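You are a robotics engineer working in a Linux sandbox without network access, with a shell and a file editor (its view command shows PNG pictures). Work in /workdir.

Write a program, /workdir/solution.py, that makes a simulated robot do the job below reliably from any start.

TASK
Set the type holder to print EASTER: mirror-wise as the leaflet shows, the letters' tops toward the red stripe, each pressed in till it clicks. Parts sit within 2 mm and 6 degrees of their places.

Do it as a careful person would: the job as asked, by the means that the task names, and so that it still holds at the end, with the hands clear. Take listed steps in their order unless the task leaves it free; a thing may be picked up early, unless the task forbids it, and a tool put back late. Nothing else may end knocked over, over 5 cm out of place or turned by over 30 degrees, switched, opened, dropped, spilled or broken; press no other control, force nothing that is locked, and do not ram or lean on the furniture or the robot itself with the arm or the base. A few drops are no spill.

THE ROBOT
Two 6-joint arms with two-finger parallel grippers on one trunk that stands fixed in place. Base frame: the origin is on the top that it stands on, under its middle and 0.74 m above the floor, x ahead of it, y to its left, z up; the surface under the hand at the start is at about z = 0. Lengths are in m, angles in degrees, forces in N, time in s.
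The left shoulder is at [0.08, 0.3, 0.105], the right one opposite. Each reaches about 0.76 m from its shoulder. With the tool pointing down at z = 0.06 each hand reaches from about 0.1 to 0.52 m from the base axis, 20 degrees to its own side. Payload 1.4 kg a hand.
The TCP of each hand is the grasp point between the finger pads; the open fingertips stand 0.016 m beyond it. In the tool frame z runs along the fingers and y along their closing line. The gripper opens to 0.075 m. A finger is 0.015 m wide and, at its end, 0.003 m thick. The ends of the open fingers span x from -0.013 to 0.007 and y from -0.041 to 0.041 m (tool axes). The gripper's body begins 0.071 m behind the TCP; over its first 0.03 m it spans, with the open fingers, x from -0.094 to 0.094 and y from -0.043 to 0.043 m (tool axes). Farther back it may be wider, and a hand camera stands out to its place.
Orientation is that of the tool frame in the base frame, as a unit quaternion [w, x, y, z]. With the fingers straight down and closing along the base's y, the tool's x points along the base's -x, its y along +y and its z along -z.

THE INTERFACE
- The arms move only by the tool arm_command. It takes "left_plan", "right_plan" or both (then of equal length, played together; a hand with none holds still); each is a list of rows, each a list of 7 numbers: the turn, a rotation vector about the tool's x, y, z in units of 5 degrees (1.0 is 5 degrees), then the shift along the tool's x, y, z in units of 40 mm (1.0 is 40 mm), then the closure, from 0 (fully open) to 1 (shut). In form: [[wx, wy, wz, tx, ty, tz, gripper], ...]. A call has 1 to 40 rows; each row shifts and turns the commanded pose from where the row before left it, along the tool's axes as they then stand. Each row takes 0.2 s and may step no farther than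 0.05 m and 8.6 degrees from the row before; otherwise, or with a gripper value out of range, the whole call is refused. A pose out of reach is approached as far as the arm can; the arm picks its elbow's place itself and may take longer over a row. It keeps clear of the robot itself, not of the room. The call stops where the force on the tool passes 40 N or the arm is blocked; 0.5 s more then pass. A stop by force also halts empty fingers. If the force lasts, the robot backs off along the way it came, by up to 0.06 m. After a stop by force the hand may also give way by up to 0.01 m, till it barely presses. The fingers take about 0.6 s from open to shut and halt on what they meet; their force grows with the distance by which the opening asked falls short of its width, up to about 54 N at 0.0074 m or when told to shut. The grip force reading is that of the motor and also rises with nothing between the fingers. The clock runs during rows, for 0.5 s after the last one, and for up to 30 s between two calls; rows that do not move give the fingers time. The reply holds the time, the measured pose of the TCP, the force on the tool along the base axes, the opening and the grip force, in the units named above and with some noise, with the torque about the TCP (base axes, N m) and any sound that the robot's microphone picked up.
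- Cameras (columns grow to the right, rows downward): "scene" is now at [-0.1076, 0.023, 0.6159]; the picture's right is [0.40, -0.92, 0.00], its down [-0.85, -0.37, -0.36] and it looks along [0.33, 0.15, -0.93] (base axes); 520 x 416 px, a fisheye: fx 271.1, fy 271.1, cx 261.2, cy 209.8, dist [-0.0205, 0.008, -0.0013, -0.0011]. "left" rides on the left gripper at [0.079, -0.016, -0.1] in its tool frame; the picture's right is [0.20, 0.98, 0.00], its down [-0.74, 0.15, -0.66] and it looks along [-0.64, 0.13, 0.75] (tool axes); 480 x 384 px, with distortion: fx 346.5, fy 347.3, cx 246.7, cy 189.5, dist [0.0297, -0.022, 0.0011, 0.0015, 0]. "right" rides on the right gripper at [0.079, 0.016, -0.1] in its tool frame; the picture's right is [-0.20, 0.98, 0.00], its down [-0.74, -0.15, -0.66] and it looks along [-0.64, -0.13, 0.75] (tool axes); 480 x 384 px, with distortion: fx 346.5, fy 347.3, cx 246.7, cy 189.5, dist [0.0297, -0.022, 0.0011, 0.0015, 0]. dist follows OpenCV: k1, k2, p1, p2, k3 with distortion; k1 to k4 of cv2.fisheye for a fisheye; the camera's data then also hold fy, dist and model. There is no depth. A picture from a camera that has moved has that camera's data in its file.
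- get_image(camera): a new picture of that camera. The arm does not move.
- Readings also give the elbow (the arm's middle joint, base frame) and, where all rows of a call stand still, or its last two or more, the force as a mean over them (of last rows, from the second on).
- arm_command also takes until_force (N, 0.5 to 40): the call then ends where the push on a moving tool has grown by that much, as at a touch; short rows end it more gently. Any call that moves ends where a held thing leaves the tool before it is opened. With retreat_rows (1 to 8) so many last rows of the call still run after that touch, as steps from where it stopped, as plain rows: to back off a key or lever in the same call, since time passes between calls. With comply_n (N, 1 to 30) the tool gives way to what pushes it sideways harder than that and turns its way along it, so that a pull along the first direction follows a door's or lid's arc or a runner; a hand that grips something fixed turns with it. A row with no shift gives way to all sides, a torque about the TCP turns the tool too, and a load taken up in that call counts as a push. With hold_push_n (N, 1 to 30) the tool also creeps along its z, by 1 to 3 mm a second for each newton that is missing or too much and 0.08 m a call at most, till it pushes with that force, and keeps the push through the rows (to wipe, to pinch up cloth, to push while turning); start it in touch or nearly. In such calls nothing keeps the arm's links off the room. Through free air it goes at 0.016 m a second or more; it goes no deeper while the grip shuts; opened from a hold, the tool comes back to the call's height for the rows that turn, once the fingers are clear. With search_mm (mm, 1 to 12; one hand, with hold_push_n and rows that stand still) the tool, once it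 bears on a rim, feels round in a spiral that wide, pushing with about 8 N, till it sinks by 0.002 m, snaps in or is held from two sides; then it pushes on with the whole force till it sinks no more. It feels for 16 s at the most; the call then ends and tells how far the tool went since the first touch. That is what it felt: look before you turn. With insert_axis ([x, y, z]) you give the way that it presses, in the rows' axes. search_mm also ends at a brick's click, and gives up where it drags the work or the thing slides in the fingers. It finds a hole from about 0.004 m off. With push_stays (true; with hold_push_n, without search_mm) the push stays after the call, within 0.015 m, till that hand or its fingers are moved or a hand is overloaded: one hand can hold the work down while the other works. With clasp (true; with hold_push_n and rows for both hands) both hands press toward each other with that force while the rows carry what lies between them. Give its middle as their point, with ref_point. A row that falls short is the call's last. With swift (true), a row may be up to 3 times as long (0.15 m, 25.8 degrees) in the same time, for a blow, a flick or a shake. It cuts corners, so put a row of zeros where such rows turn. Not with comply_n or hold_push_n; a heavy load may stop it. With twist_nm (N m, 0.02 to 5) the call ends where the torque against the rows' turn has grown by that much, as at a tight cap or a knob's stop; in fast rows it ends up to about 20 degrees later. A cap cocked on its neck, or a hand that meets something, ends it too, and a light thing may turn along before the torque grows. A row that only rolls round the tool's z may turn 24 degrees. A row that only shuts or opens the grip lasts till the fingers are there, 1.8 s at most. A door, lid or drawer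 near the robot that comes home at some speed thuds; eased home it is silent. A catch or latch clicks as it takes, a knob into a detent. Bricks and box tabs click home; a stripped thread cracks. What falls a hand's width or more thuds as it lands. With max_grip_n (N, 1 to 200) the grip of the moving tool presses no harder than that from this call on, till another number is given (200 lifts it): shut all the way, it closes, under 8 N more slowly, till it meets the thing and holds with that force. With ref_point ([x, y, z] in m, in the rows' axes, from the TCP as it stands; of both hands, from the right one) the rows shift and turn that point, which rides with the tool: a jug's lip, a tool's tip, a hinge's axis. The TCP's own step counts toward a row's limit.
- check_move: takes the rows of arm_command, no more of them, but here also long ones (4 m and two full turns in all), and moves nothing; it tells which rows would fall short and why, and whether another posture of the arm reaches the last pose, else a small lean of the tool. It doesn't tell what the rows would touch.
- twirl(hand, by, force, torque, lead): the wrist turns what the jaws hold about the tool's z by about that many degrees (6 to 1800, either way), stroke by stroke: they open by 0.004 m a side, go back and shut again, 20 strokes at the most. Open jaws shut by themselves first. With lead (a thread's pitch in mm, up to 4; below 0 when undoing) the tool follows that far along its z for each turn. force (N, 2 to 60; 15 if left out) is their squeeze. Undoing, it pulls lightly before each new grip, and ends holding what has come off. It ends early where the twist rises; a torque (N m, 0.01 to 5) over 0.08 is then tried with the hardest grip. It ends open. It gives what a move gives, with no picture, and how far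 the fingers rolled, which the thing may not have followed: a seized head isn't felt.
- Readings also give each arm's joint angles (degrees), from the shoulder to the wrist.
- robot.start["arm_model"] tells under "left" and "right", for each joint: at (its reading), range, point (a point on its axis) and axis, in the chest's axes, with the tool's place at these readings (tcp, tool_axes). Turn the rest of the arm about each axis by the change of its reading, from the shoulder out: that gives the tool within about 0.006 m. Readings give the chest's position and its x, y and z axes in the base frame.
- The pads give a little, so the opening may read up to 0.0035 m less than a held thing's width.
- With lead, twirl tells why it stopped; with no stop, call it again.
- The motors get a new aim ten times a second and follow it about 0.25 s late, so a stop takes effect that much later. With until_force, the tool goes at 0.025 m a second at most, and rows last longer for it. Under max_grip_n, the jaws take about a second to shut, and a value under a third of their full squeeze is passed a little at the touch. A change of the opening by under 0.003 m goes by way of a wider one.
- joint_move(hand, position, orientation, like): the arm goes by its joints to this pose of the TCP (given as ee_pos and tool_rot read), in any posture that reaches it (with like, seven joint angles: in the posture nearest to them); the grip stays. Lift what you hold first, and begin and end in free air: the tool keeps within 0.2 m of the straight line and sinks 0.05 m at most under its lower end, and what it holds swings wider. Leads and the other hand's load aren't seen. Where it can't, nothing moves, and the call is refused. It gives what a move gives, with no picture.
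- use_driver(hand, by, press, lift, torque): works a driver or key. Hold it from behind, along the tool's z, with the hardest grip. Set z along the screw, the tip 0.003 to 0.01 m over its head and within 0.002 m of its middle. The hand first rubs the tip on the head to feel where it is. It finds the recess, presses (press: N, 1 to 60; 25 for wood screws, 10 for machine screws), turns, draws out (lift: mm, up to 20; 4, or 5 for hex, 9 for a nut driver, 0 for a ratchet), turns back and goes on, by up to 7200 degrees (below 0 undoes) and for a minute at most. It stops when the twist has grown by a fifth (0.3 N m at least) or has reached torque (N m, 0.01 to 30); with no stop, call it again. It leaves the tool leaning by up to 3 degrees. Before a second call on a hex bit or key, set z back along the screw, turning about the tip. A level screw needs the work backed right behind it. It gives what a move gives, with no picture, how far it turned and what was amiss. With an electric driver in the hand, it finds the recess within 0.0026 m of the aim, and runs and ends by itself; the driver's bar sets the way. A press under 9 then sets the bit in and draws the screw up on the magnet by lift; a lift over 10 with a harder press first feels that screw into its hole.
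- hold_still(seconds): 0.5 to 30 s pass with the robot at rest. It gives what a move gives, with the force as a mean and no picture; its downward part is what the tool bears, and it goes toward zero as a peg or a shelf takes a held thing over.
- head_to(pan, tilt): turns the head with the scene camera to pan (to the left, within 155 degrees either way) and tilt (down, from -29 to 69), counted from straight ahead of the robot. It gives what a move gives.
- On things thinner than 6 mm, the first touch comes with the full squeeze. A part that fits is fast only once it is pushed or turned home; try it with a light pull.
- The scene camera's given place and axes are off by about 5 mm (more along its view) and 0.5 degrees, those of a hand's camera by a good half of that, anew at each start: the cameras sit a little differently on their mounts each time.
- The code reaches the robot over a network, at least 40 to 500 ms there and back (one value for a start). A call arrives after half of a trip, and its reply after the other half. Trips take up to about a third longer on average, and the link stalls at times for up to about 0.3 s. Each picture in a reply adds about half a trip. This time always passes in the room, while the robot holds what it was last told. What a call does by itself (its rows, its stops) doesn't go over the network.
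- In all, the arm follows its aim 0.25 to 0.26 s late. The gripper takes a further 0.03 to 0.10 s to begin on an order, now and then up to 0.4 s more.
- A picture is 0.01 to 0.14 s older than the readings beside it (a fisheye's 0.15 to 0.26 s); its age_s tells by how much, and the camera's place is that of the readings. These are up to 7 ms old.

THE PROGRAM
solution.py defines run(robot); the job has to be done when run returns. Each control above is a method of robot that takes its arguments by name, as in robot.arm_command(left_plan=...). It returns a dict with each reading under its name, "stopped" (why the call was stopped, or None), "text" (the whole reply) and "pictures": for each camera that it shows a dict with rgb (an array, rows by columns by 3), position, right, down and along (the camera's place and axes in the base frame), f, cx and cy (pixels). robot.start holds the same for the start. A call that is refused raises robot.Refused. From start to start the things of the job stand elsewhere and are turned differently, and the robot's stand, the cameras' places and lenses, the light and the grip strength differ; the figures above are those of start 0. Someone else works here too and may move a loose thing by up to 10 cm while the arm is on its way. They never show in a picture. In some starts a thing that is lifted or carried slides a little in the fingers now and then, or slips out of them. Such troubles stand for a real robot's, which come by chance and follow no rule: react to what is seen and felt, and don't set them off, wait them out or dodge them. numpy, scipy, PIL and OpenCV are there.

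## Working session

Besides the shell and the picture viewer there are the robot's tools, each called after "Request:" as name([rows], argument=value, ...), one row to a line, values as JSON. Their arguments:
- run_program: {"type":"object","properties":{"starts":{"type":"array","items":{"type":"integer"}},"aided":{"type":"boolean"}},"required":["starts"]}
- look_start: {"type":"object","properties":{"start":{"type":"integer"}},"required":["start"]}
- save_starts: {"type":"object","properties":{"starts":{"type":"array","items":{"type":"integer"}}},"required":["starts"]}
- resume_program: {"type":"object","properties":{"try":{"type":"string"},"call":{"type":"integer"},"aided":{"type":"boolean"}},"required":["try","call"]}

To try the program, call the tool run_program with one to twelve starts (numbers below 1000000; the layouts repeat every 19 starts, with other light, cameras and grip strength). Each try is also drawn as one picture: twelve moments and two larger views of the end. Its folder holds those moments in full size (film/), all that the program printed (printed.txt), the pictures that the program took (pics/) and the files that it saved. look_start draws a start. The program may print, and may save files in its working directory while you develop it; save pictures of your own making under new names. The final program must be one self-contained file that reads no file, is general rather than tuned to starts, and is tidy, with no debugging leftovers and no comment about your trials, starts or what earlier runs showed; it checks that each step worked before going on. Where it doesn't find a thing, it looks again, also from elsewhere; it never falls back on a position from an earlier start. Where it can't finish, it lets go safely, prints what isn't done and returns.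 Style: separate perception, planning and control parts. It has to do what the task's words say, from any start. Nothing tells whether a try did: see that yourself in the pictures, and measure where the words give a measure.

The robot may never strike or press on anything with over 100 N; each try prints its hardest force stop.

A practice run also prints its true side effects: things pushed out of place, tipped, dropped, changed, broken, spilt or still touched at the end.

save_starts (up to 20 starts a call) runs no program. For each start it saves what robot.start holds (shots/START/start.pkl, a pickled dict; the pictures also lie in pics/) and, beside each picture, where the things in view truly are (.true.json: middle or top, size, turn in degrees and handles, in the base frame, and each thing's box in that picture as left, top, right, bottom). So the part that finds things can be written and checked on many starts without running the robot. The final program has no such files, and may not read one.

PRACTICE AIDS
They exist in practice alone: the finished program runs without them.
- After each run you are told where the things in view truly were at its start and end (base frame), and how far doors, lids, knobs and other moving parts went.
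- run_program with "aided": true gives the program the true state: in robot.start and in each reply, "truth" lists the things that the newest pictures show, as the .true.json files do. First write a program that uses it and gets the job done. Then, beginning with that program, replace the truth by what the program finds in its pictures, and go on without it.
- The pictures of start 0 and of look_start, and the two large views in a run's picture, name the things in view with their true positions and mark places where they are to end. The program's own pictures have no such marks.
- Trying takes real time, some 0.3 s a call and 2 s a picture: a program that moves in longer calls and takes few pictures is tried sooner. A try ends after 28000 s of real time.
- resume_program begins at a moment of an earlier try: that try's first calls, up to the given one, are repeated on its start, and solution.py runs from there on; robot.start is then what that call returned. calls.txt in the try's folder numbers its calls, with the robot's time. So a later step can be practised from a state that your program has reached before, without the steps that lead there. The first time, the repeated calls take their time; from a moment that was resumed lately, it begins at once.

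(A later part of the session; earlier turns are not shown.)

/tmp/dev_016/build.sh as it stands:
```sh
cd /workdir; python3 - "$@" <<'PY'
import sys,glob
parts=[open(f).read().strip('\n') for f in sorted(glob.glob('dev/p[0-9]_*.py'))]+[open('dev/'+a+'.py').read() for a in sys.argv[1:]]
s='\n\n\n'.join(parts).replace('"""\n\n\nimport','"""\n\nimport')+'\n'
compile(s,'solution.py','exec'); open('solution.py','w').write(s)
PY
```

```bash
cd /workdir && sh dev/build.sh dbg && cat dev/p0_doc.py dev/p1_geometry.py dev/p2_models.py
```

```text
"""Sets a word in a type holder with two arms.

The scene camera finds the holder and the letter blocks roughly. Each hand learns its own errors
from a few looks at the holder, and measures a block by fitting its shape to the hand's picture.
A block that can't be seated as it lies is put down and taken anew. It goes into its slot corner
first, slides along the rim till the walls guide it, and is pressed till it clicks.

The parts, in this order: geometry, shapes, the state of the table, perception, planning, control.
"""
import functools
import itertools
from dataclasses import dataclass, field

import cv2
import numpy as np
from scipy import ndimage
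from scipy.optimize import least_squares
from scipy.spatial.transform import Rotation

# ======================================================================================
# Geometry. Poses are 4 x 4 matrices or arrays of them; lengths are in m, angles in degrees.
# ======================================================================================

MM = 0.001
X, Y, Z = np.eye(3)


def unit(vectors):
    vectors = np.asarray(vectors, float)
    return vectors / np.maximum(np.linalg.norm(vectors, axis=-1, keepdims=True), 1e-12)


def pose_of(rotation=np.eye(3), position=(0, 0, 0)):
    pose = np.zeros(np.broadcast_shapes(np.shape(rotation)[:-2], np.shape(position)[:-1]) + (4, 4))
    pose[..., :3, :3], pose[..., :3, 3], pose[..., 3, 3] = rotation, position, 1
    return pose


def shift(offset):
    return pose_of(position=offset)


def turn(axis, degrees, about=(0, 0, 0)):
    cross, angle = np.cross(np.eye(3), axis), np.radians(degrees)[..., None, None]
    rotation = np.eye(3) + np.sin(angle) * cross + (1 - np.cos(angle)) * (cross @ cross)
    return pose_of(rotation, about - rotation @ about)


def inverse(pose):
    rotation = np.swapaxes(pose[..., :3, :3], -1, -2)
    return pose_of(rotation, -(rotation @ pose[..., :3, 3:])[..., 0])


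def apply(pose, points):
    offset = pose[..., None, :3, 3] if np.ndim(points) > 1 else pose[..., :3, 3]
    return np.asarray(points, float) @ np.swapaxes(pose[..., :3, :3], -1, -2) + offset


def twist_pose(twist):
    """The pose for a rotation vector (radians) and a shift."""
    return pose_of(cv2.Rodrigues(np.array(twist[:3], float))[0], twist[3:6])


def pose_twist(pose):
    return np.concatenate([Rotation.from_matrix(pose[..., :3, :3]).as_rotvec(), pose[..., :3, 3]], -1)


def pose_gap(first, second):
    """Distance and angle between two poses."""
    twist = pose_twist(inverse(first) @ second)
    return np.linalg.norm(twist[..., 3:], axis=-1), np.degrees(np.linalg.norm(twist[..., :3], axis=-1))


def is_near(first, second, distance, angle):
    return bool(np.all(np.array(pose_gap(first, second)) < (distance, angle)))


def level_distance(first, second):
    return np.linalg.norm(np.subtract(first, second)[..., :2], axis=-1)


def angle_about(axis, start, end):
    """The turn about axis that brings start nearest to end."""
    across = np.sum(start * end, -1) - np.sum(start * axis, -1) * np.sum(end * axis, -1)
    return np.degrees(np.arctan2(np.sum(np.cross(start, end) * axis, -1), across))


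def wrap(degrees):
    return (degrees + 180) % 360 - 180


def levelled(pose, height):
    """The pose stood upright at a height."""
    return shift([*pose[:2, 3], height]) @ turn(Z, angle_about(Z, X, pose[:3, 0]))


def box_corners(low, high):
    return np.array(list(itertools.product(*zip(low, high))), float)


def tool_pose(position, yaw, pitch=0.0):
    """Fingers down; the hand's camera looks toward yaw, and the more steeply with more pitch."""
    return shift(position) @ turn(Z, yaw) @ turn(Y, 180 + pitch)


class Kinematics:
    """One arm: a turntable, three parallel joints and a two-axis wrist."""

    def __init__(self, model, chest):
        moving = [i for i, axis in enumerate(model["axis"]) if np.any(axis)]
        self.at = np.array(model["at"])[moving]
        self.limits = np.array(model["range"])[moving]
        self.points = apply(chest, np.array(model["point"])[moving])
        self.axes = unit(np.array(model["axis"])[moving]) @ chest[:3, :3].T
        rotation = Rotation.from_matrix(np.array(model["tool_axes"]).T).as_matrix()
        self.tool = chest @ pose_of(rotation, model["tcp"])
        self.wrist = self.points[5] + self.axes[5] * ((self.points[4] - self.points[5]) @ self.axes[5])

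    def links(self, joints):
        """How far each link has moved from the model's posture."""
        angles = np.moveaxis(joints - self.at, -1, 0)
        return list(itertools.accumulate(map(turn, self.axes, angles, self.points), np.matmul))

    def forward(self, joints):
        return self.links(joints)[-1] @ self.tool

    def solve(self, tool):
        """The joint angles for a pose of the tool, elbow up; NaN where it is too far off."""
        points, axes, normal = self.points, self.axes, self.axes[1]
        motion = tool @ inverse(self.tool)
        swing = angle_about(axes[0], self.wrist - points[0], apply(motion, self.wrist) - points[0])
        motion = turn(axes[0], -swing, points[0]) @ motion
        roll_axis = motion[..., :3, :3] @ axes[5]
        pitch = angle_about(normal, axes[5], roll_axis)
        pitched = turn(normal, pitch)
        bend = angle_about(apply(pitched, axes[4]), apply(pitched, axes[5]), roll_axis)
        rest = turn(axes[4], -bend) @ inverse(pitched) @ motion
        roll = angle_about(axes[5], axes[4], rest[..., :3, :3] @ axes[4])

        span = apply(motion, self.wrist) + apply(pitched, points[3] - self.wrist) - points[1]
        upper, fore = points[2] - points[1], points[3] - points[2]
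        a, b, c = (np.linalg.norm(side, axis=-1) for side in (upper, fore, span))
        cosine = (c * c - a * a - b * b) / (2 * a * b)
        elbow = np.degrees(np.arccos(np.where(np.abs(cosine) < 1, cosine, np.nan)))
        elbow -= angle_about(normal, upper, fore)
        shoulder = angle_about(normal, upper + apply(turn(normal, elbow), fore), span)
        return wrap(self.at + np.stack([swing, shoulder, elbow, pitch - shoulder - elbow, bend, roll], -1))

    def margin(self, joints):
        """How many degrees the joint nearest to its end has left; a stretched arm counts as at an end."""
        room = np.minimum(joints - self.limits[:, 0], self.limits[:, 1] - joints).min(-1)
        upper, fore = np.diff(self.points[1:4], axis=0)
        bend = np.radians(joints[..., 2] - self.at[2] + angle_about(self.axes[1], upper, fore))
        reserve = 2 * np.linalg.norm(upper) * (1 - np.cos(bend / 2))
        return np.nan_to_num(np.minimum(room, reserve / (2 * MM) - 3), nan=-90.0)
# ======================================================================================
# The shapes of the things and of the hand.
# ======================================================================================


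@dataclass
class Edges:
    """Points on an object's edges; cue names the picture channel that rises toward inward, or is "any"."""

    points: np.ndarray
    along: np.ndarray
    inward: np.ndarray
    cue: np.ndarray

    def __add__(self, other):
        return Edges(*(np.concatenate(pair) for pair in zip(vars(self).values(), vars(other).values())))

    def __getitem__(self, chosen):
        return Edges(*(values[chosen] for values in vars(self).values()))

    def shifted(self, offset):
        return Edges(self.points + offset, self.along, self.inward, self.cue)


def line_edges(start, end, inward, cue, spacing=1.5 * MM, trim=1.0 * MM):
    start, end = np.asarray(start, float), np.asarray(end, float)
    length, along = np.linalg.norm(end - start), unit(end - start)
    steps = np.linspace(trim, length - trim, max(2, int(length / spacing)))
    count = (len(steps), 1)
    return Edges(start + steps[:, None] * along, np.tile(along, count), np.tile(inward, count),
                 np.full(len(steps), cue, "U8"))


def rectangle_edges(centre, half_size, cue, sign=1, spacing=1.5 * MM):
    """A level rectangle whose cue is higher inside (sign 1) or outside (sign -1)."""
    corners = centre + np.array([[1, 1, 0], [-1, 1, 0], [-1, -1, 0], [1, -1, 0]]) * [*half_size, 0]
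    sides = [line_edges(a, b, sign * unit(centre - (a + b) / 2), cue, spacing)
             for a, b in zip(corners, np.roll(corners, -1, 0))]
    return sum(sides[1:], sides[0])


# The holder's frame: origin in the middle of its top, y toward the red stripe, z up.
WORD = "EASTER"
HOLDER_HALF = np.array([95, 28]) * MM
HOLDER_HEIGHT = 22 * MM
BOARD_THICKNESS = 6 * MM
BOARD_HALF = np.array([280, 120]) * MM
HOLDER_TOP = BOARD_THICKNESS + HOLDER_HEIGHT
SLOT_HALF = np.array([11.4, 14.4]) * MM
SLOT_DEPTH = 8 * MM
STRIPE_MIDDLE = np.array([0, 21.6, 0.1]) * MM
STRIPE_HALF = np.array([81, 3.5]) * MM
# Type is set from right to left, so that its print reads from left to right.
SLOT_MIDDLES = np.array([[27 * MM * ((len(WORD) - 1) / 2 - i), 0, 0] for i in range(len(WORD))])

STRIPE_EDGES = rectangle_edges(STRIPE_MIDDLE, STRIPE_HALF, "red", spacing=2 * MM)
HOLDER_EDGES = sum((rectangle_edges(middle, SLOT_HALF, "light", -1, 2.5 * MM) for middle in SLOT_MIDDLES),
                   STRIPE_EDGES + rectangle_edges(np.zeros(3), HOLDER_HALF, "light", spacing=2.5 * MM))

BOARD_EDGES = (rectangle_edges(np.zeros(3), BOARD_HALF, "grey", spacing=8 * MM)
               + rectangle_edges(np.zeros(3), BOARD_HALF, "dark", spacing=16 * MM))

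# The leaflet's frame: origin in the middle of its foot, y toward its back.
LEAFLET_SIZE = np.array([420, 297]) * MM
LEAFLET_LEAN = 63
LEAFLET_EDGES = sum((line_edges(start, end, inward, cue, spacing=8 * MM) for cue in ("grey", "light")
                     for start, end, inward in (((-0.21, 0, 0), (0.21, 0, 0), Y), ((-0.21, 0, 0), (-0.22, 0.07, 0), X),
                                                ((0.21, 0, 0), (0.22, 0.07, 0), -X))), BOARD_EDGES[:0])

# A block's frame: origin in its middle, y toward the letter's top, z out of the letter's face.
BLOCK_HALF = np.array([11, 14, 13.5]) * MM
BODY_BOX = (-BLOCK_HALF, np.array([11, 14, 10.55]) * MM)
PAD_BOX = (np.array([-10, -13, 10.55]) * MM, np.array([10, 13, 12.85]) * MM)
GLYPH_TOP = 13.65 * MM
STROKE_RADIUS = 1.4 * MM
BODY_ROUNDING = 0.5 * MM
BLOCK_CORNERS = box_corners(-BLOCK_HALF, BLOCK_HALF)
ROUGH_BLOCK_HALF = np.array([22, 22, 15]) * MM
# The six ways to rest, upright first.
RESTING = [np.eye(4), turn(Y, 90), turn(Y, -90), turn(X, 90), turn(X, -90), turn(Y, 180)]
LEANING = [turn(axis, angle) @ rest for rest in RESTING for axis in (X, Y) for angle in (-28, 28)]
# Body colours as log(red / green) and log(green / blue). Y and P are spare letters.
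BODY_CHROMA = {"E": (0.17, 0.90), "A": (0.42, -0.14), "S": (-0.35, -0.30), "T": (-0.50, 0.63),
               "R": (0.25, -0.43), "Y": (0.88, 0.05), "P": (0.57, 0.57)}
WOOD_CHROMA = np.array([0.22, 0.39])


def arc(centre, radii, start, end):
    angles = np.radians(np.linspace(start, end, 20))
    return [tuple(point) for point in centre + radii * np.c_[np.cos(angles), np.sin(angles)]]


# The middle lines of the mirrored letters, in mm.
GLYPHS = {
    "E": [[(-5, 9), (5, 9), (5, -9), (-5, -9)], [(5, 0), (-3.3, 0)]],
    "A": [[(-6.5, -9), (0, 9), (6.5, -9)], [(-4.5, -3.5), (4.5, -3.5)]],
    "S": [arc((0, 4.5), (5.1, 4.5), 152, -90) + arc((0, -4.5), (5.1, 4.5), 90, 332)[1:]],
    "T": [[(-6.3, 9), (6.3, 9)], [(0, 9), (0, -9)]],
    "R": [[(5, -9), (5, 9)] + arc((-0.3, 4.2), (5.2, 4.8), 90, 270) + [(5, -0.6)], [(0, -0.6), (-6, -9)]],
    "Y": [[(-6, 9), (0, 0), (6, 9)], [(0, 0), (0, -9)]],
    "P": [[(5, -9), (5, 9)] + arc((-0.3, 4), (5.2, 5), 90, 270) + [(5, -1)]],
}
TURNABLE = "S"  # reads the same after half a turn
UNKNOWN = "?"


def stroke_offsets(letter, points):
    """The way from the nearest middle line of a letter to each point."""
    lines = [np.array(stroke) * MM for stroke in GLYPHS[letter]]
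    starts = np.concatenate([line[:-1] for line in lines])
    runs = np.concatenate([np.diff(line, axis=0) for line in lines])
    offsets = points[:, None] - starts
    offsets = offsets - np.clip(np.sum(offsets * runs, 2) / np.sum(runs * runs, 1), 0, 1)[..., None] * runs
    return offsets[np.arange(len(points)), np.argmin(np.linalg.norm(offsets, axis=2), 1)]


@functools.cache
def glyph_outline(letter):
    """Points on a letter's outline and their outward normals."""
    grid = np.stack(np.meshgrid(*(np.arange(-half, half, 0.1 * MM) for half in PAD_BOX[1][:2])), -1)
    inked = np.linalg.norm(stroke_offsets(letter, grid.reshape(-1, 2)), axis=1) < STROKE_RADIUS
    contours = cv2.findContours(inked.reshape(grid.shape[:2]).astype(np.uint8), cv2.RETR_LIST,
                                cv2.CHAIN_APPROX_NONE)[0]
    columns, rows = np.concatenate([contour[::9, 0] for contour in contours]).T
    offsets = stroke_offsets(letter, grid[rows, columns])
    points = grid[rows, columns] - offsets + STROKE_RADIUS * unit(offsets)
    return np.pad(points, ((0, 0), (0, 1))), np.pad(unit(offsets), ((0, 0), (0, 1)))


@functools.cache
def glyph_probes(letter):
    """Pairs of points across a letter's outline: the ones on the letter, and the ones beside it."""
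    points, normals = glyph_outline(letter)
    pairs = points + (GLYPH_TOP - 0.4 * MM) * Z + np.multiply.outer([-1.1 * MM, 1.3 * MM], normals)
    return pairs[:, np.linalg.norm(stroke_offsets(letter, pairs[1, :, :2]), axis=1) > STROKE_RADIUS + MM]


def glyph_edges(letter, eye):
    """The outline of the raised letter as it is seen from a point in the block's frame."""
    points, normals = glyph_outline(letter)
    heights = np.where(normals @ eye > 0, PAD_BOX[1][2], GLYPH_TOP)
    return Edges(points + heights[:, None] * Z, np.cross(normals, Z), -normals, np.full(len(points), "dark", "U8"))


def face_shown(pose):
    """The cosine of the angle under which a camera sees the letter of a block at this pose."""
    return unit(inverse(pose)[:3, 3] - GLYPH_TOP * Z)[2]


def body_lines(letter, eye):
    """The outline and the creases of the coloured body, as seen from a point in the block's frame."""
    middle, half = np.mean(BODY_BOX, 0), (BODY_BOX[1] - BODY_BOX[0]) / 2
    for along, first, second in ((X, Y, Z), (Y, X, Z), (Z, X, Y)):
        for a, b in itertools.product((first, -first), (second, -second)):
            point = middle + (a + b) * half
            facing = unit(eye - point) @ np.array([a, b]).T
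            if facing[1] > 0 and b[2] > 0:
                continue
            if facing.prod() < 0:
                outward = unit(np.cross(along, eye - point))
                outward, cue = outward * np.sign(outward @ (a + b)), letter
            elif facing.min() > 0.2:
                outward, cue = unit(a + b), "any"
            else:
                continue
            point = point + BODY_ROUNDING * (outward - a - b)
            yield line_edges(point - along * half, point + along * half, -outward, cue, trim=2 * MM)


def pad_lines(letter, eye):
    """The edges of the pale pad under the letter, as seen from a point in the block's frame."""
    half = PAD_BOX[1]
    for outward, along in ((X, Y), (-X, Y), (Y, X), (-Y, X)):
        top, foot = (outward + Z) * half, outward * half + Z * PAD_BOX[0]
        side_shown, top_shown = unit(eye - top) @ np.array([outward, Z]).T
        if side_shown > 0.15 and eye[2] > foot[2]:
            yield line_edges(foot - along * half, foot + along * half, outward, letter)
        if side_shown > 0.5 and -0.7 * side_shown < top_shown < 0.2:
            yield line_edges(top - along * half, top + along * half, -Z, "any", spacing=MM)
        if side_shown < 0 and top_shown > 0.25:
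            yield line_edges(top - along * half, top + along * half, -outward, "light")


def block_edges(letter, pose):
    """The edges that a camera sees of a block at this pose in its frame."""
    eye = inverse(pose)[:3, 3]
    lines = [*body_lines(letter, eye), *pad_lines(letter, eye)] + [glyph_edges(letter, eye)] * int(face_shown(pose) > 0.25)
    return sum(lines[1:], lines[0])


def half_height(pose):
    """How far a block at this pose reaches below its middle."""
    return np.abs(pose[..., 2, :3]) @ BLOCK_HALF


def rested(pose):
    """A block's pose set flat on its lowest face, unless the block clearly leans."""
    tilt = np.cross(unit(pose[:3, :3] @ np.round(pose[2, :3])), Z)
    angle = np.degrees(np.arcsin(np.linalg.norm(tilt)))
    return turn(unit(tilt), angle, pose[:3, 3]) @ pose if angle < 7 else pose


def seated_pose(holder, slot):
    return holder @ shift(SLOT_MIDDLES[slot] + (BLOCK_HALF[2] - SLOT_DEPTH) * Z)


# A finger as cross-sections (z, least x, most x, inner y, outer y), y counted from its pad.
FINGER_SECTIONS = np.array([[16, -6, 7, 0, 3], [8, -13, 7, 0, 4], [-11, -36, 7, 0, 7.5],
                            [-48, -85, 8, 3, 27], [-62, -90, 8, 5, 27]]) * MM
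FINGER_TIP = FINGER_SECTIONS[0, 0]
FINGER_APEX = np.array([6.5, 1.7, 15.8]) * MM  # the point of a finger that its camera sees outermost
FULL_OPENING = 75 * MM
HAND_BODY = (np.array([-90, -46, -100]) * MM, np.array([12, 46, -62]) * MM)
CAMERA_BODY = (np.array([-14, -14, -18]) * MM, np.array([14, 14, 2]) * MM)
WRIST_BODY = (np.array([-40, -35, -35]) * MM, np.array([115, 35, 90]) * MM)  # outward, sideways, up
# The robot's own fixed parts as boxes: the head's pole with its foot, and each arm's plate and turntable.
ROBOT_BOXES = [(shift([0, y, 0]) @ shift(x * X), np.array(half) * MM) for x, y, half in (
    (0, 0, (28, 28, 700)), (0, 0, (45, 45, 50)), (0.06, 0.3, (36, 100, 12)), (0.06, -0.3, (36, 100, 12)),
    (0.06, 0.3, (40, 40, 140)), (0.06, -0.3, (40, 40, 140)))]


def finger_parts(opening):
    """The corners of convex pieces that make up both fingers, in the tool's frame."""
    parts = []
    for side in (1, -1):
        rings = [[[x, side * (opening / 2 + y), z] for x in (back, front) for y in (inner, outer)]
                 for z, back, front, inner, outer in FINGER_SECTIONS]
        parts += [np.array(lower + upper) for lower, upper in zip(rings, rings[1:])]
    return parts


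@functools.cache
def hand_points(opening):
    """Points all over the edges of the fingers and of the gripper's body, in the tool's frame."""
    heights = np.r_[np.linspace(16, -11, 7), np.linspace(-17, -62, 7)] * MM
    sections = [np.interp(-heights, -FINGER_SECTIONS[:, 0], column) for column in FINGER_SECTIONS.T]
    fingers = [[x, side * (opening / 2 + y), z] for z, back, front, inner, outer in zip(*sections)
               for x in (back, front) for y in (inner, outer) for side in (1, -1)]
    return np.r_[fingers, box_grid(*HAND_BODY, (5, 6, 2))]


def box_grid(low, high, counts):
    return np.array(list(itertools.product(*map(np.linspace, low, high, counts))))


# ======================================================================================
# What is known of the table.
# ======================================================================================


@dataclass(eq=False)
class Block:
    """A loose block. It is exact once a hand has seen it close up, and read if its letter showed."""

    letter: str
    pose: np.ndarray
    exact: bool = False
    read: bool = False
    quality: float = 0.0

    @property
    def place(self):
        return self.pose[:3, 3]


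@dataclass
class World:
    """The poses of the holder, the board and the leaflet, the loose blocks and the filled slots."""

    holder: np.ndarray = None
    board: np.ndarray = None
    leaflet: np.ndarray = None
    blocks: list = field(default_factory=list)
    filled: set = field(default_factory=set)

    def supports(self):
        """The things on which a block may lie, as boxes: (pose of the middle, half size)."""
        boxes = [(shift(-Z), np.array([3, 3, 1]))]
        for top, half, height in ((self.board, BOARD_HALF, BOARD_THICKNESS), (self.holder, HOLDER_HALF, HOLDER_HEIGHT)):
            if top is not None:
                boxes.append((top @ shift(-height / 2 * Z), np.r_[half, height / 2]))
        return boxes + [(seated_pose(self.holder, slot), BLOCK_HALF) for slot in self.filled]

    def is_in_work_area(self, place):
        return level_distance(place, self.holder[:3, 3]) < 0.5

    def outskirts(self):
        """The bench behind the work area and to its sides, where other things may stand, as boxes."""
        x, y, half_width = (0.22, 0, 0.4) if self.holder is None else (*self.holder[:2, 3], 0.6)
        corners = [(x + 0.4, -1), (0.34, y + half_width), (0.34, y - half_width - 2)]
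        return [(shift([*np.add(corner, 1), 0]), np.ones(3)) for corner in corners]

    def obstacles(self, without=None):
        boxes = self.supports() + self.outskirts()
        boxes += [(block.pose, BLOCK_HALF if block.exact else ROUGH_BLOCK_HALF)
                  for block in self.blocks if block is not without]
        if self.leaflet is not None:
            half = np.r_[LEAFLET_SIZE / 2, 50 * MM]
            boxes.append((self.leaflet @ turn(X, LEAFLET_LEAN) @ shift(half * [0, 1, -1]), half + 10 * MM))
        return boxes

    def floor_height(self, points):
        return np.max([np.all(np.abs(apply(inverse(pose), points))[..., :2] < half[:2], -1) * (pose[2, 3] + half[2])
                       for pose, half in self.supports()], 0)

    def note(self, block):
        """Puts a block that was seen in place of what was thought to lie there."""
        self.forget(block.place, 20 * MM)
        self.blocks = [other for other in self.blocks if other.exact or other.letter != block.letter
                       or np.linalg.norm(other.place - block.place) > 35 * MM] + [block]

    def forget(self, place, radius):
        self.blocks = [block for block in self.blocks if level_distance(block.place, place) > radius]


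def clearances(boxes, points):
    """How far each cloud of points (the last two axes) keeps off each box."""
    points, gaps = np.swapaxes(points, -1, -2).astype(np.float32), []
    for pose, half in boxes:
        back = inverse(pose).astype(np.float32)
        outside = np.abs(back[:3, :3] @ points + back[:3, 3:]) - np.float32(half)[:, None]
        gaps.append(outside.max(-2).min(-1))
    return np.stack(gaps, -1)
```

```bash
cd /workdir && cat dev/p3_perception.py
```

```text
# ======================================================================================
# Perception of single things.
# ======================================================================================

USUAL_WHITE = (0.04, 0.03)


class View:
    """One picture, with its lens, its colour channels and the pixels that something hides."""

    def __init__(self, picture, white=USUAL_WHITE):
        self.white = np.array(white, np.float32)
        self.rgb = picture["rgb"].astype(np.float32)
        axes = np.array([picture[name] for name in ("right", "down", "along")]).T
        self.read_pose = pose_of(Rotation.from_matrix(axes).as_matrix(), picture["position"])
        self.focal = np.array([picture["f"], picture.get("fy", picture["f"])])
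        self.centre = np.array([picture["cx"], picture["cy"]])
        self.dist = np.array(picture.get("dist", np.zeros(5)), float)
        self.fisheye = picture.get("model") == "fisheye"
        self.hidden = np.ones(self.rgb.shape[:2], np.uint8)
        self.hidden[3:-3, 3:-3] = 0
        self.channels = {}

    def project(self, points):
        """Pixels of points that are given in the camera's frame."""
        flat = points[..., :2] / np.maximum(points[..., 2:], 0.01)
        squared = np.sum(flat * flat, -1, keepdims=True)
        if self.fisheye:
            radius = np.sqrt(squared) + 1e-9
            angle = np.arctan(radius)
            flat = flat * angle * np.polyval([*self.dist[::-1], 1], angle ** 2) / radius
        else:
            k1, k2, p1, p2, k3 = self.dist
            squared = np.minimum(squared, 1.5)
            tangential = 2 * flat * (flat @ [p2, p1])[..., None] + squared * [p2, p1]
            flat = flat * np.polyval([k3, k2, k1, 1], squared) + tangential
        return flat * self.focal + self.centre

    def rays(self, pixels):
        """Directions of pixels in the camera's frame."""
        flat = ((np.asarray(pixels, float) - self.centre) / self.focal).reshape(-1, 1, 2)
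        undistort = cv2.fisheye.undistortPoints if self.fisheye else cv2.undistortPoints
        flat = undistort(flat, np.eye(3), self.dist).reshape(-1, 2)
        return unit(np.c_[flat, np.ones(len(flat))])

    def on_level(self, camera, pixels, height):
        """Where the rays of pixels meet a level plane, for a camera at this pose."""
        rays = self.rays(pixels) @ camera[:3, :3].T
        return camera[:3, 3] + rays * ((height - camera[2, 3]) / np.minimum(rays[:, 2:], -1e-3))

    def outline(self, points, grow=0):
        """The mask of a convex body with these corners (camera frame), grown by some pixels."""
        mask = np.zeros_like(self.hidden)
        hull = cv2.convexHull(np.round(np.clip(self.project(points), -4000, 4000)).astype(np.int32))
        cv2.fillConvexPoly(mask, hull, 1)
        if grow:
            cv2.polylines(mask, [hull], True, 1, 2 * grow)
        return mask

    def smooth(self):
        return cv2.GaussianBlur(self.rgb, (0, 0), 0.6)

    def chroma(self):
        return -np.diff(np.log(self.smooth + 12), axis=2) - self.white

    def channel(self, cue):
        """An image that is high where the picture is light, dark, grey, red or of a letter's colour."""
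        if cue not in self.channels:
            if cue in BODY_CHROMA:
                hue = unit(BODY_CHROMA[cue])
                values = self.chroma @ hue - 0.7 * np.abs(self.chroma @ [-hue[1], hue[0]])
            elif cue == "grey":
                values = -self.chroma @ unit(WOOD_CHROMA)
            elif cue == "any":
                values = 0.6 * np.log(self.smooth + 12)
            elif cue == "red":
                values = np.log(self.smooth + 25) @ [1, -0.5, -0.5]
            else:
                values = np.sqrt(self.smooth.mean(2) + 10) * {"light": 0.2, "dark": -0.2}[cue]
            self.channels[cue] = values.astype(np.float32)
        return self.channels[cue]

    def unlike_wood(self):
        share = np.clip(self.chroma @ WOOD_CHROMA / (WOOD_CHROMA @ WOOD_CHROMA), 0, 1)
        return np.clip((np.linalg.norm(self.chroma - share[..., None] * WOOD_CHROMA, axis=2) - 0.05) / 0.06, 0, 1)

    def likeness(self, letter):
        """From 0 to 1: whether each pixel has the colour of this letter's body."""
        colour = np.array(BODY_CHROMA[letter])
        hue = unit(colour)
        depth = self.chroma @ hue / np.linalg.norm(colour)
        off_hue = np.degrees(np.abs(np.arctan2(self.chroma @ [-hue[1], hue[0]], self.chroma @ hue)))
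        likeness = np.clip((depth - 0.42) / 0.16, 0, 1) * np.clip((22 - off_hue) / 8, 0, 1) * self.unlike_wood
        return likeness.astype(np.float32)


def sample(image, pixels):
    """An image's values at pixels that lie between the grid's points."""
    flat = np.asarray(pixels, np.float32).reshape(len(pixels), -1, 2)
    values = cv2.remap(image, flat, None, cv2.INTER_LINEAR, borderMode=cv2.BORDER_REPLICATE)
    return values.reshape(np.shape(pixels)[:-1] + image.shape[2:])


@dataclass
class Fit:
    """A pose in the camera's frame, with the share and the number of its edge points that were seen."""

    pose: np.ndarray
    support: float = 0.0
    count: int = 0


def projected_edges(view, edges, pose):
    """The pixels of edge points and the edges' inward normals in the picture."""
    pixels = view.project(apply(pose, edges.points))
    along, inward = (view.project(apply(pose, edges.points + 0.1 * MM * way)) - pixels for way in (edges.along, edges.inward))
    normals = unit(along)[:, ::-1] * [1, -1]
    return pixels, normals * np.where(np.sum(normals * inward, 1) < 0, -1, 1)[:, None]


def edge_rises(view, cues, pixels, normals, span):
    """How much each point's cue rises over a span along its normal, at each of its pixels (second axis)."""
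    rises = np.zeros(pixels.shape[:2])
    for cue in set(cues):
        at, normal = pixels[cues == cue], normals[cues == cue, None]
        rise = sum(way * sample(view.channel(cue), at + way * span / 2 * normal + aside * normal[..., ::-1] * [1, -1])
                   for way in (1, -1) for aside in (-1, 0, 1)) / 3
        rises[cues == cue] = np.linalg.norm(rise, axis=2) if cue == "any" else rise
    return rises


def find_edges(view, edges, pose, reach, hidden):
    """Looks across each visible edge point for the picture's edge, up to reach pixels away."""
    hidden = hidden.astype(np.float32)
    pixels, normals = projected_edges(view, edges, pose)
    usable = (sample(hidden, pixels) == 0) & ((edges.cue != "any") | (reach < 4.5))
    edges, pixels, normals = edges[usable], pixels[usable], normals[usable]
    if not len(pixels):
        return edges, pixels, normals, np.zeros(0)
    steps = np.arange(-reach - 0.5, reach + 0.6, 0.5)
    across = pixels[:, None] + steps[:, None] * normals[:, None]
    rise = edge_rises(view, edges.cue, across, normals, 2)
    before, middle, after = rise[:, :-2], rise[:, 1:-1], rise[:, 2:]
    offsets = steps[1:-1]
    peaks = (middle > before) & (middle >= after) & (middle > 0)
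    peaks &= sample(hidden, across[:, 1:-1]) == 0
    best = np.arange(len(pixels)), np.argmax(peaks * middle * np.exp(-(offsets / reach) ** 2), 1)
    bend = np.minimum(before[best] - 2 * middle[best] + after[best], -1e-6)
    offset = offsets[best[1]] + np.clip(0.25 * (before[best] - after[best]) / bend, -0.25, 0.25)
    strength = peaks[best] * np.clip((middle[best] - 0.02) / 0.1, 0, 1)
    return edges, pixels + offset[:, None] * normals, normals, strength


def fit_edges(view, edges_at, start, spread, reaches, hidden):
    """Moves a pose till the object's edges lie on the picture's.

    edges_at gives the edges for a pose; spread says how far the pose may be from start
    (turns and shifts along the object's axes).
    """
    pose = start
    stiffness = 1 / np.r_[np.radians(spread[:3]), spread[3:]]
    nudges = [twist_pose(1e-5 * axis) for axis in np.eye(6)]
    for reach in reaches:
        edges, found, normals, strength = find_edges(view, edges_at(pose), pose, reach, hidden)
        if np.sum(strength) < 8:
            return Fit(pose)

        def misses(at):
            return np.sum((view.project(apply(at, edges.points)) - found) * normals, 1)

        for scale in reach * np.array([0.6, 0.35, 0.25]):
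            miss = misses(pose)
            slopes = np.array([misses(pose @ nudge) - miss for nudge in nudges]).T / 1e-5
            weights = strength / (1 + (miss / scale) ** 2) ** 2 / (1 + scale) ** 2
            information = slopes.T * weights @ slopes
            pull = slopes.T @ (weights * miss) + stiffness ** 2 * pose_twist(inverse(start) @ pose)
            pose = pose @ twist_pose(-np.linalg.solve(information + np.diag(stiffness ** 2), pull))
    seen = (np.abs(misses(pose)) < 1) & (strength > 0.2)
    return Fit(pose, seen.mean(), int(seen.sum()))


def seated_mask(view, holder, slots, grow):
    """The pixels of the blocks in these slots; holder is the holder's pose in the camera's frame."""
    mask = np.zeros_like(view.hidden)
    for slot in slots:
        corners = apply(seated_pose(holder, slot), box_corners(SLOT_DEPTH * Z - BLOCK_HALF, BLOCK_HALF))
        mask |= view.outline(corners, grow)
    return mask


def holder_edges(view, filled, holder):
    """The holder's edges that the seated blocks leave in sight and, from close up, their letters."""
    pixels = view.project(apply(holder, HOLDER_EDGES.points))
    edges = HOLDER_EDGES[sample(seated_mask(view, holder, filled, 2), pixels) == 0]
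    for slot in filled:
        middle = seated_pose(np.eye(4), slot)[:3, 3]
        eye = inverse(holder)[:3, 3] - middle
        if STROKE_RADIUS * view.focal[0] / np.linalg.norm(eye) > 1.5:
            edges += glyph_edges(WORD[slot], eye)[::3].shifted(middle)
    return edges


def holder_evidence(view, filled, pose, hidden):
    """Rises with each of the holder's edge points that shows at this pose, and falls with each that doesn't."""
    return np.sum(find_edges(view, holder_edges(view, filled, pose), pose, 2, hidden)[3] - 0.35)


def fit_holder(view, guess, doubt, filled=(), covered=0):
    """The holder's pose in the camera's frame, from a guess that may be off by doubt (m)."""
    spread = np.array([350, 350, 400, 1, 1, 1]) * min(doubt, 10 * MM)
    pixels = max(3.0, 2.5 * doubt * view.focal[0] / np.linalg.norm(guess[:3, 3]))
    edges_at, hidden = functools.partial(holder_edges, view, filled), view.hidden | covered
    start = fit_edges(view, lambda _: STRIPE_EDGES, guess, spread, np.geomspace(pixels, 2, 5),
                      hidden | seated_mask(view, guess, filled, 2)).pose
    slides = np.linspace(-1.5, 1.5, 1 + 2 * int(doubt / (3 * MM))) * doubt if doubt > 3 * MM else [0]
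    starts = [start @ shift(slide * X) for slide in slides] + [guess] * bool(filled)
    poses = [fit_edges(view, edges_at, pose, spread, np.geomspace(min(pixels, 10), 1.5, 6), hidden).pose
             for pose in starts]
    best = max(poses, key=lambda pose: holder_evidence(view, filled, pose, hidden))
    return fit_edges(view, edges_at, best, spread, (2.5, 1.5, 1.5), hidden)


def is_off_by_a_slot(view, fit, filled, covered):
    """Whether the picture suits the holder better one slot along, as all slots look alike."""
    pitch = SLOT_MIDDLES[0] - SLOT_MIDDLES[1]
    rivals = [fit_edges(view, functools.partial(holder_edges, view, filled), fit.pose @ shift(way * pitch),
                        np.repeat([0.3, 0.5 * MM], 3), (1.5,), view.hidden | covered) for way in (1, -1)]
    return any(rival.count > fit.count + 8 and rival.support > fit.support + 0.05 for rival in rivals)


def white_point(view, holder):
    """The chroma of the grey holder, whose pose in the camera's frame is given."""
    rim = np.c_[np.linspace(-1, 1, 60) * 90 * MM, np.full(60, -21 * MM), np.zeros(60)]
    pixels = view.project(apply(holder, rim))
    pixels = pixels[(sample(view.hidden, pixels) == 0) & (sample(view.rgb, pixels).max(1) < 245)]
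    return view.white + np.median(sample(view.chroma, pixels), 0) if len(pixels) > 15 else view.white


def hide_hand(view, tool, opening):
    """Marks the pixels of the hand's own parts; tool is the tool's pose in the camera's frame."""
    for part in finger_parts(opening) + [box_corners(*HAND_BODY)]:
        view.hidden |= view.outline(apply(tool, part), 3)


def locate_tool(view, tool, opening):
    """Corrects the tool's pose in the frame of its camera by the two fingertips, or gives None."""
    apexes = apply(tool, [(FINGER_APEX + opening / 2 * Y) * [1, side, 1] for side in (1, -1)])
    grey = view.channel("dark") + 3 * view.channel("grey")
    steps = np.arange(-36, 36.1, 0.5)
    found = []
    for apex in apexes:
        pixel, inner = view.project(np.array([apex, apex - 10 * MM * tool[:3, 2]]))
        ahead = unit(pixel - inner)
        grid = pixel + steps[:, None, None] * ahead + steps[None, :, None] * (ahead[::-1] * [1, -1])
        patch = sample(grey, grid)
        finger, ground = np.percentile(patch[:30], 90), np.median(patch[-40:])
        labels = ndimage.label(patch > (finger + ground) / 2)[0]
        rows, columns = np.nonzero(labels == labels[0, np.argmax(ndimage.uniform_filter1d(patch[0], 15))])
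        end = rows >= rows.max() - 3
        if finger - ground < 0.3 or np.ptp(columns[end]) > 24 or rows.max() > len(steps) - 10:
            return None
        found.append(grid[rows.max(), round(columns[end].mean())])
    solution = least_squares(lambda offset: (view.project(apexes + offset * MM) - found).ravel(), np.zeros(3))
    if np.abs(solution.fun).max() > 2.5 or np.linalg.norm(solution.x) > 12:
        return None
    return shift(solution.x * MM) @ tool


def face_match(view, letter, pose):
    """From -1 to 1: whether the picture is darker on the letter than right beside it, in any light."""
    pixels = view.project(apply(pose, glyph_probes(letter)))
    shown = ~sample(view.hidden, pixels).any(0)
    if face_shown(pose) < 0.2 or shown.mean() < 0.4:
        return 0.0
    ink, pad = np.log(sample(view.smooth, pixels[:, shown]).mean(2) + 12)
    return np.mean(np.clip((pad - ink) / 0.3, -1, 1))


def reads_as(view, letter, pose):
    """Whether the letter shows at this pose, and better so than upside down."""
    match = face_match(view, letter, pose)
    return match > 0.75 and (letter in TURNABLE or match > face_match(view, letter, pose @ turn(Z, 180)) + 0.1)


def shows_letter(view, letter, seat):
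    """Whether this letter sits at a seat, which is given in the camera's frame."""
    fit = fit_edges(view, lambda pose: glyph_edges(letter, inverse(pose)[:3, 3]), seat, np.repeat([1.0, 0.5 * MM], 3),
                    (3, 2, 1.5), view.hidden)
    return is_near(fit.pose, seat, 2 * MM, 6) and reads_as(view, letter, fit.pose)


def body_mask(view, pose, window):
    """The pixels of a window (two slices) that the coloured body of a block would fill."""
    mask = np.zeros(view.hidden[window].shape, np.uint8)
    for box, value in ((BODY_BOX, 1), (PAD_BOX, 0))[:1 + (face_shown(pose) > 0)]:
        corners = view.project(apply(pose, box_corners(*box))) - (window[1].start, window[0].start)
        cv2.fillConvexPoly(mask, cv2.convexHull(np.round(corners * 8).astype(np.int32)), value, shift=3)
    return mask


def mask_middle(mask):
    moments = cv2.moments(mask)
    return np.array([moments["m10"], moments["m01"]]) / max(moments["m00"], 1e-6)


def fit_block(view, letter, guess, reach):
    """The block near a guess of its pose in the camera's frame, or None; reach is in pixels."""
    fit = fit_edges(view, functools.partial(block_edges, letter), guess, np.repeat([6, 4 * MM], 3),
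                    np.geomspace(reach, 1.5, 6), view.hidden)
    if fit.count < 30 or fit.support < 0.55:
        return None
    quality = fit.support + (face_match(view, letter, fit.pose) - 0.5) * (face_shown(fit.pose) > 0.25)
    return Block(letter, fit.pose, True, reads_as(view, letter, fit.pose), quality)


def window_round(view, point):
    """The part of the picture (two slices) in which a block at a point of the camera's frame lies."""
    radius = 42 * MM * view.focal[0] / np.linalg.norm(point)
    middle = np.clip(view.project(point)[::-1], 0, view.hidden.shape)
    return tuple(slice(max(0, int(at - radius)), int(at + radius)) for at in middle)


def slide_onto_edges(view, letter, pose, reach):
    """A block's pose shifted across the picture, by up to reach pixels, to where its edges suit best."""
    edges = block_edges(letter, pose)[::2]
    pixels, normals = projected_edges(view, edges, pose)
    slides = box_grid([-reach] * 2, [reach] * 2, [int(reach) + 1] * 2)
    tried = pixels[:, None] + slides
    suits = np.clip(edge_rises(view, edges.cue, tried, normals, 3) / 0.2, -1, 1) * (sample(view.hidden, tried) == 0)
    return shift(np.r_[slides[np.argmax(suits.sum(0))] / view.focal * pose[2, 3], 0]) @ pose


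def follow_block(view, letter, guess, axis):
    """The block near where it was, though it may have slid, or turned about an axis; or None."""
    def exceeds(block, with_letter, without):
        return block is not None and block.quality > (with_letter if face_shown(block.pose) > 0.35 else without)

    found = [fit_block(view, letter, guess, 8)]
    if not exceeds(found[0], 1.2, 0.85):
        for angle in (0, 12, -12, 24, -24, 36, -36):
            start = slide_onto_edges(view, letter, turn(axis, angle, guess[:3, 3]) @ guess, 36)
            found.append(fit_block(view, letter, start, 8))
    best = max(filter(None, found), key=lambda block: block.quality, default=None)
    return best if exceeds(best, 0.95, 0.62) else None


def settle_stand(block, sightings):
    """The block set on whichever face suits all these pictures, given as (view, camera), best."""
    def fits(pose):
        for view, camera in sightings:
            fit = fit_block(view, block.letter, slide_onto_edges(view, block.letter, inverse(camera) @ pose, 24), 8)
            if fit:
                yield Block(block.letter, camera @ fit.pose, True, fit.read, fit.quality)

    body = shift(np.mean(BODY_BOX, 0))
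    rivals = [list(fits(block.pose @ body @ rest @ turn(Z, yaw) @ inverse(body))) for rest in RESTING for yaw in (0, 90, 180, 270)]
    best = max(rivals, key=lambda seen: sum(fit.quality for fit in seen))
    return max(best, key=lambda fit: (fit.read, fit.quality), default=block)


def recognise_block(view, camera, world, letter, blob):
    """The block that explains a blob of its colour in a hand's picture, or None."""
    middle, to_camera = mask_middle(blob), inverse(camera)
    start = view.on_level(camera, middle, 20 * MM)[0]
    floor = world.floor_height(start)
    window = window_round(view, apply(to_camera, start))
    shown, observed = 1 - view.hidden[window], blob[window]

    def overlap(pose):
        predicted = body_mask(view, pose, window) & shown
        return np.sum(predicted & observed) / max(1, np.sum(predicted | observed))

    def guesses(rests):
        ranked = []
        for rest, yaw in itertools.product(range(len(rests)), range(0, 360, 10)):
            pose = turn(Z, yaw) @ rests[rest]
            height, aim = floor + half_height(pose), middle
            for _ in range(3):
                pose[:3, 3] = view.on_level(camera, aim, height)[0]
                aim = aim + mask_middle(observed) - mask_middle(body_mask(view, to_camera @ pose, window) & shown)
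            guess = to_camera @ pose
            ranked.append((overlap(guess) + 0.3 * face_match(view, letter, guess), rest, yaw, guess))
        chosen = []
        for _, rest, yaw, guess in sorted(ranked, key=lambda item: -item[0]):
            if len(chosen) < 20 and not any(rest == other and abs(wrap(yaw - at)) < 25 for other, at, _ in chosen):
                chosen.append((rest, yaw, guess))
        return [guess for _, _, guess in chosen]

    blocks = []
    for rests in (RESTING, LEANING):
        for guess in guesses(rests):
            block = fit_block(view, letter, guess, 8)
            if block and overlap(block.pose) > 0.55 and share_shown(view, block.pose) > 0.75:
                block.quality += overlap(block.pose)
                block.pose = camera @ block.pose
                afloat = abs(block.place[2] - half_height(block.pose) - world.floor_height(block.place))
                block.quality -= min(max(0, afloat - 7 * MM) / (50 * MM), 0.3)
                blocks.append(block)
                if block.quality > 2.2:
                    return block
        if letter not in WORD or any(block.quality > 1.7 for block in blocks):
            break
    return max(blocks, key=lambda block: block.quality, default=None)


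def share_shown(view, pose):
    """How much of a block at this pose in the camera's frame is in the picture and not hidden."""
    return np.mean(sample(view.hidden, view.project(apply(pose, box_grid(-BLOCK_HALF, BLOCK_HALF, (4, 4, 4))))) == 0)


def coloured_blobs(view, letter, excluded):
    labels, count = ndimage.label(ndimage.binary_opening((view.likeness(letter) > 0.5) & (excluded == 0)))
    sizes = np.bincount(labels.ravel())
    return [(labels == label).astype(np.uint8) for label in range(1, count + 1) if sizes[label] > 40]


def leaflet_mask(view, camera, world):
    """The pixels of the leaflet, whose print looks like the holder and the blocks."""
    if world.leaflet is not None:
        sheet = box_grid([-LEAFLET_SIZE[0] / 2, 10 * MM, 0], [LEAFLET_SIZE[0] / 2, LEAFLET_SIZE[1], 0], (12, 12, 1))
        sheet = apply(inverse(camera) @ world.leaflet @ turn(X, LEAFLET_LEAN), sheet)
        if np.any(sheet[:, 2] > 0.03):
            return view.outline(sheet[sheet[:, 2] > 0.03])
    return np.zeros_like(view.hidden)


def fixture_mask(view, camera, world, grow):
    """The pixels whose colours are not those of loose blocks: stripe, seated letters and leaflet."""
    holder = inverse(camera) @ world.holder
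    stripe = STRIPE_MIDDLE + box_corners(-np.r_[STRIPE_HALF, 0], np.r_[STRIPE_HALF, 0])
    return (view.outline(apply(holder, stripe), grow) | seated_mask(view, holder, world.filled, grow)
            | leaflet_mask(view, camera, world))


def blocks_in_view(view, camera, world, place, radius):
    """The loose blocks round a place in a hand's picture; those that show badly are rough."""
    blocks, excluded = [], view.hidden | fixture_mask(view, camera, world, 4)
    for letter in BODY_CHROMA:
        for blob in coloured_blobs(view, letter, excluded):
            rough = view.on_level(camera, mask_middle(blob), 20 * MM)[0]
            area = blob.sum() * (np.linalg.norm(rough - camera[:3, 3]) / view.focal[0]) ** 2
            if 60 * MM * MM < area < 1800 * MM * MM and level_distance(rough, place) < radius:
                blocks.append(recognise_block(view, camera, world, letter, blob))
    return sorted(filter(None, blocks), key=lambda block: block.quality)
```

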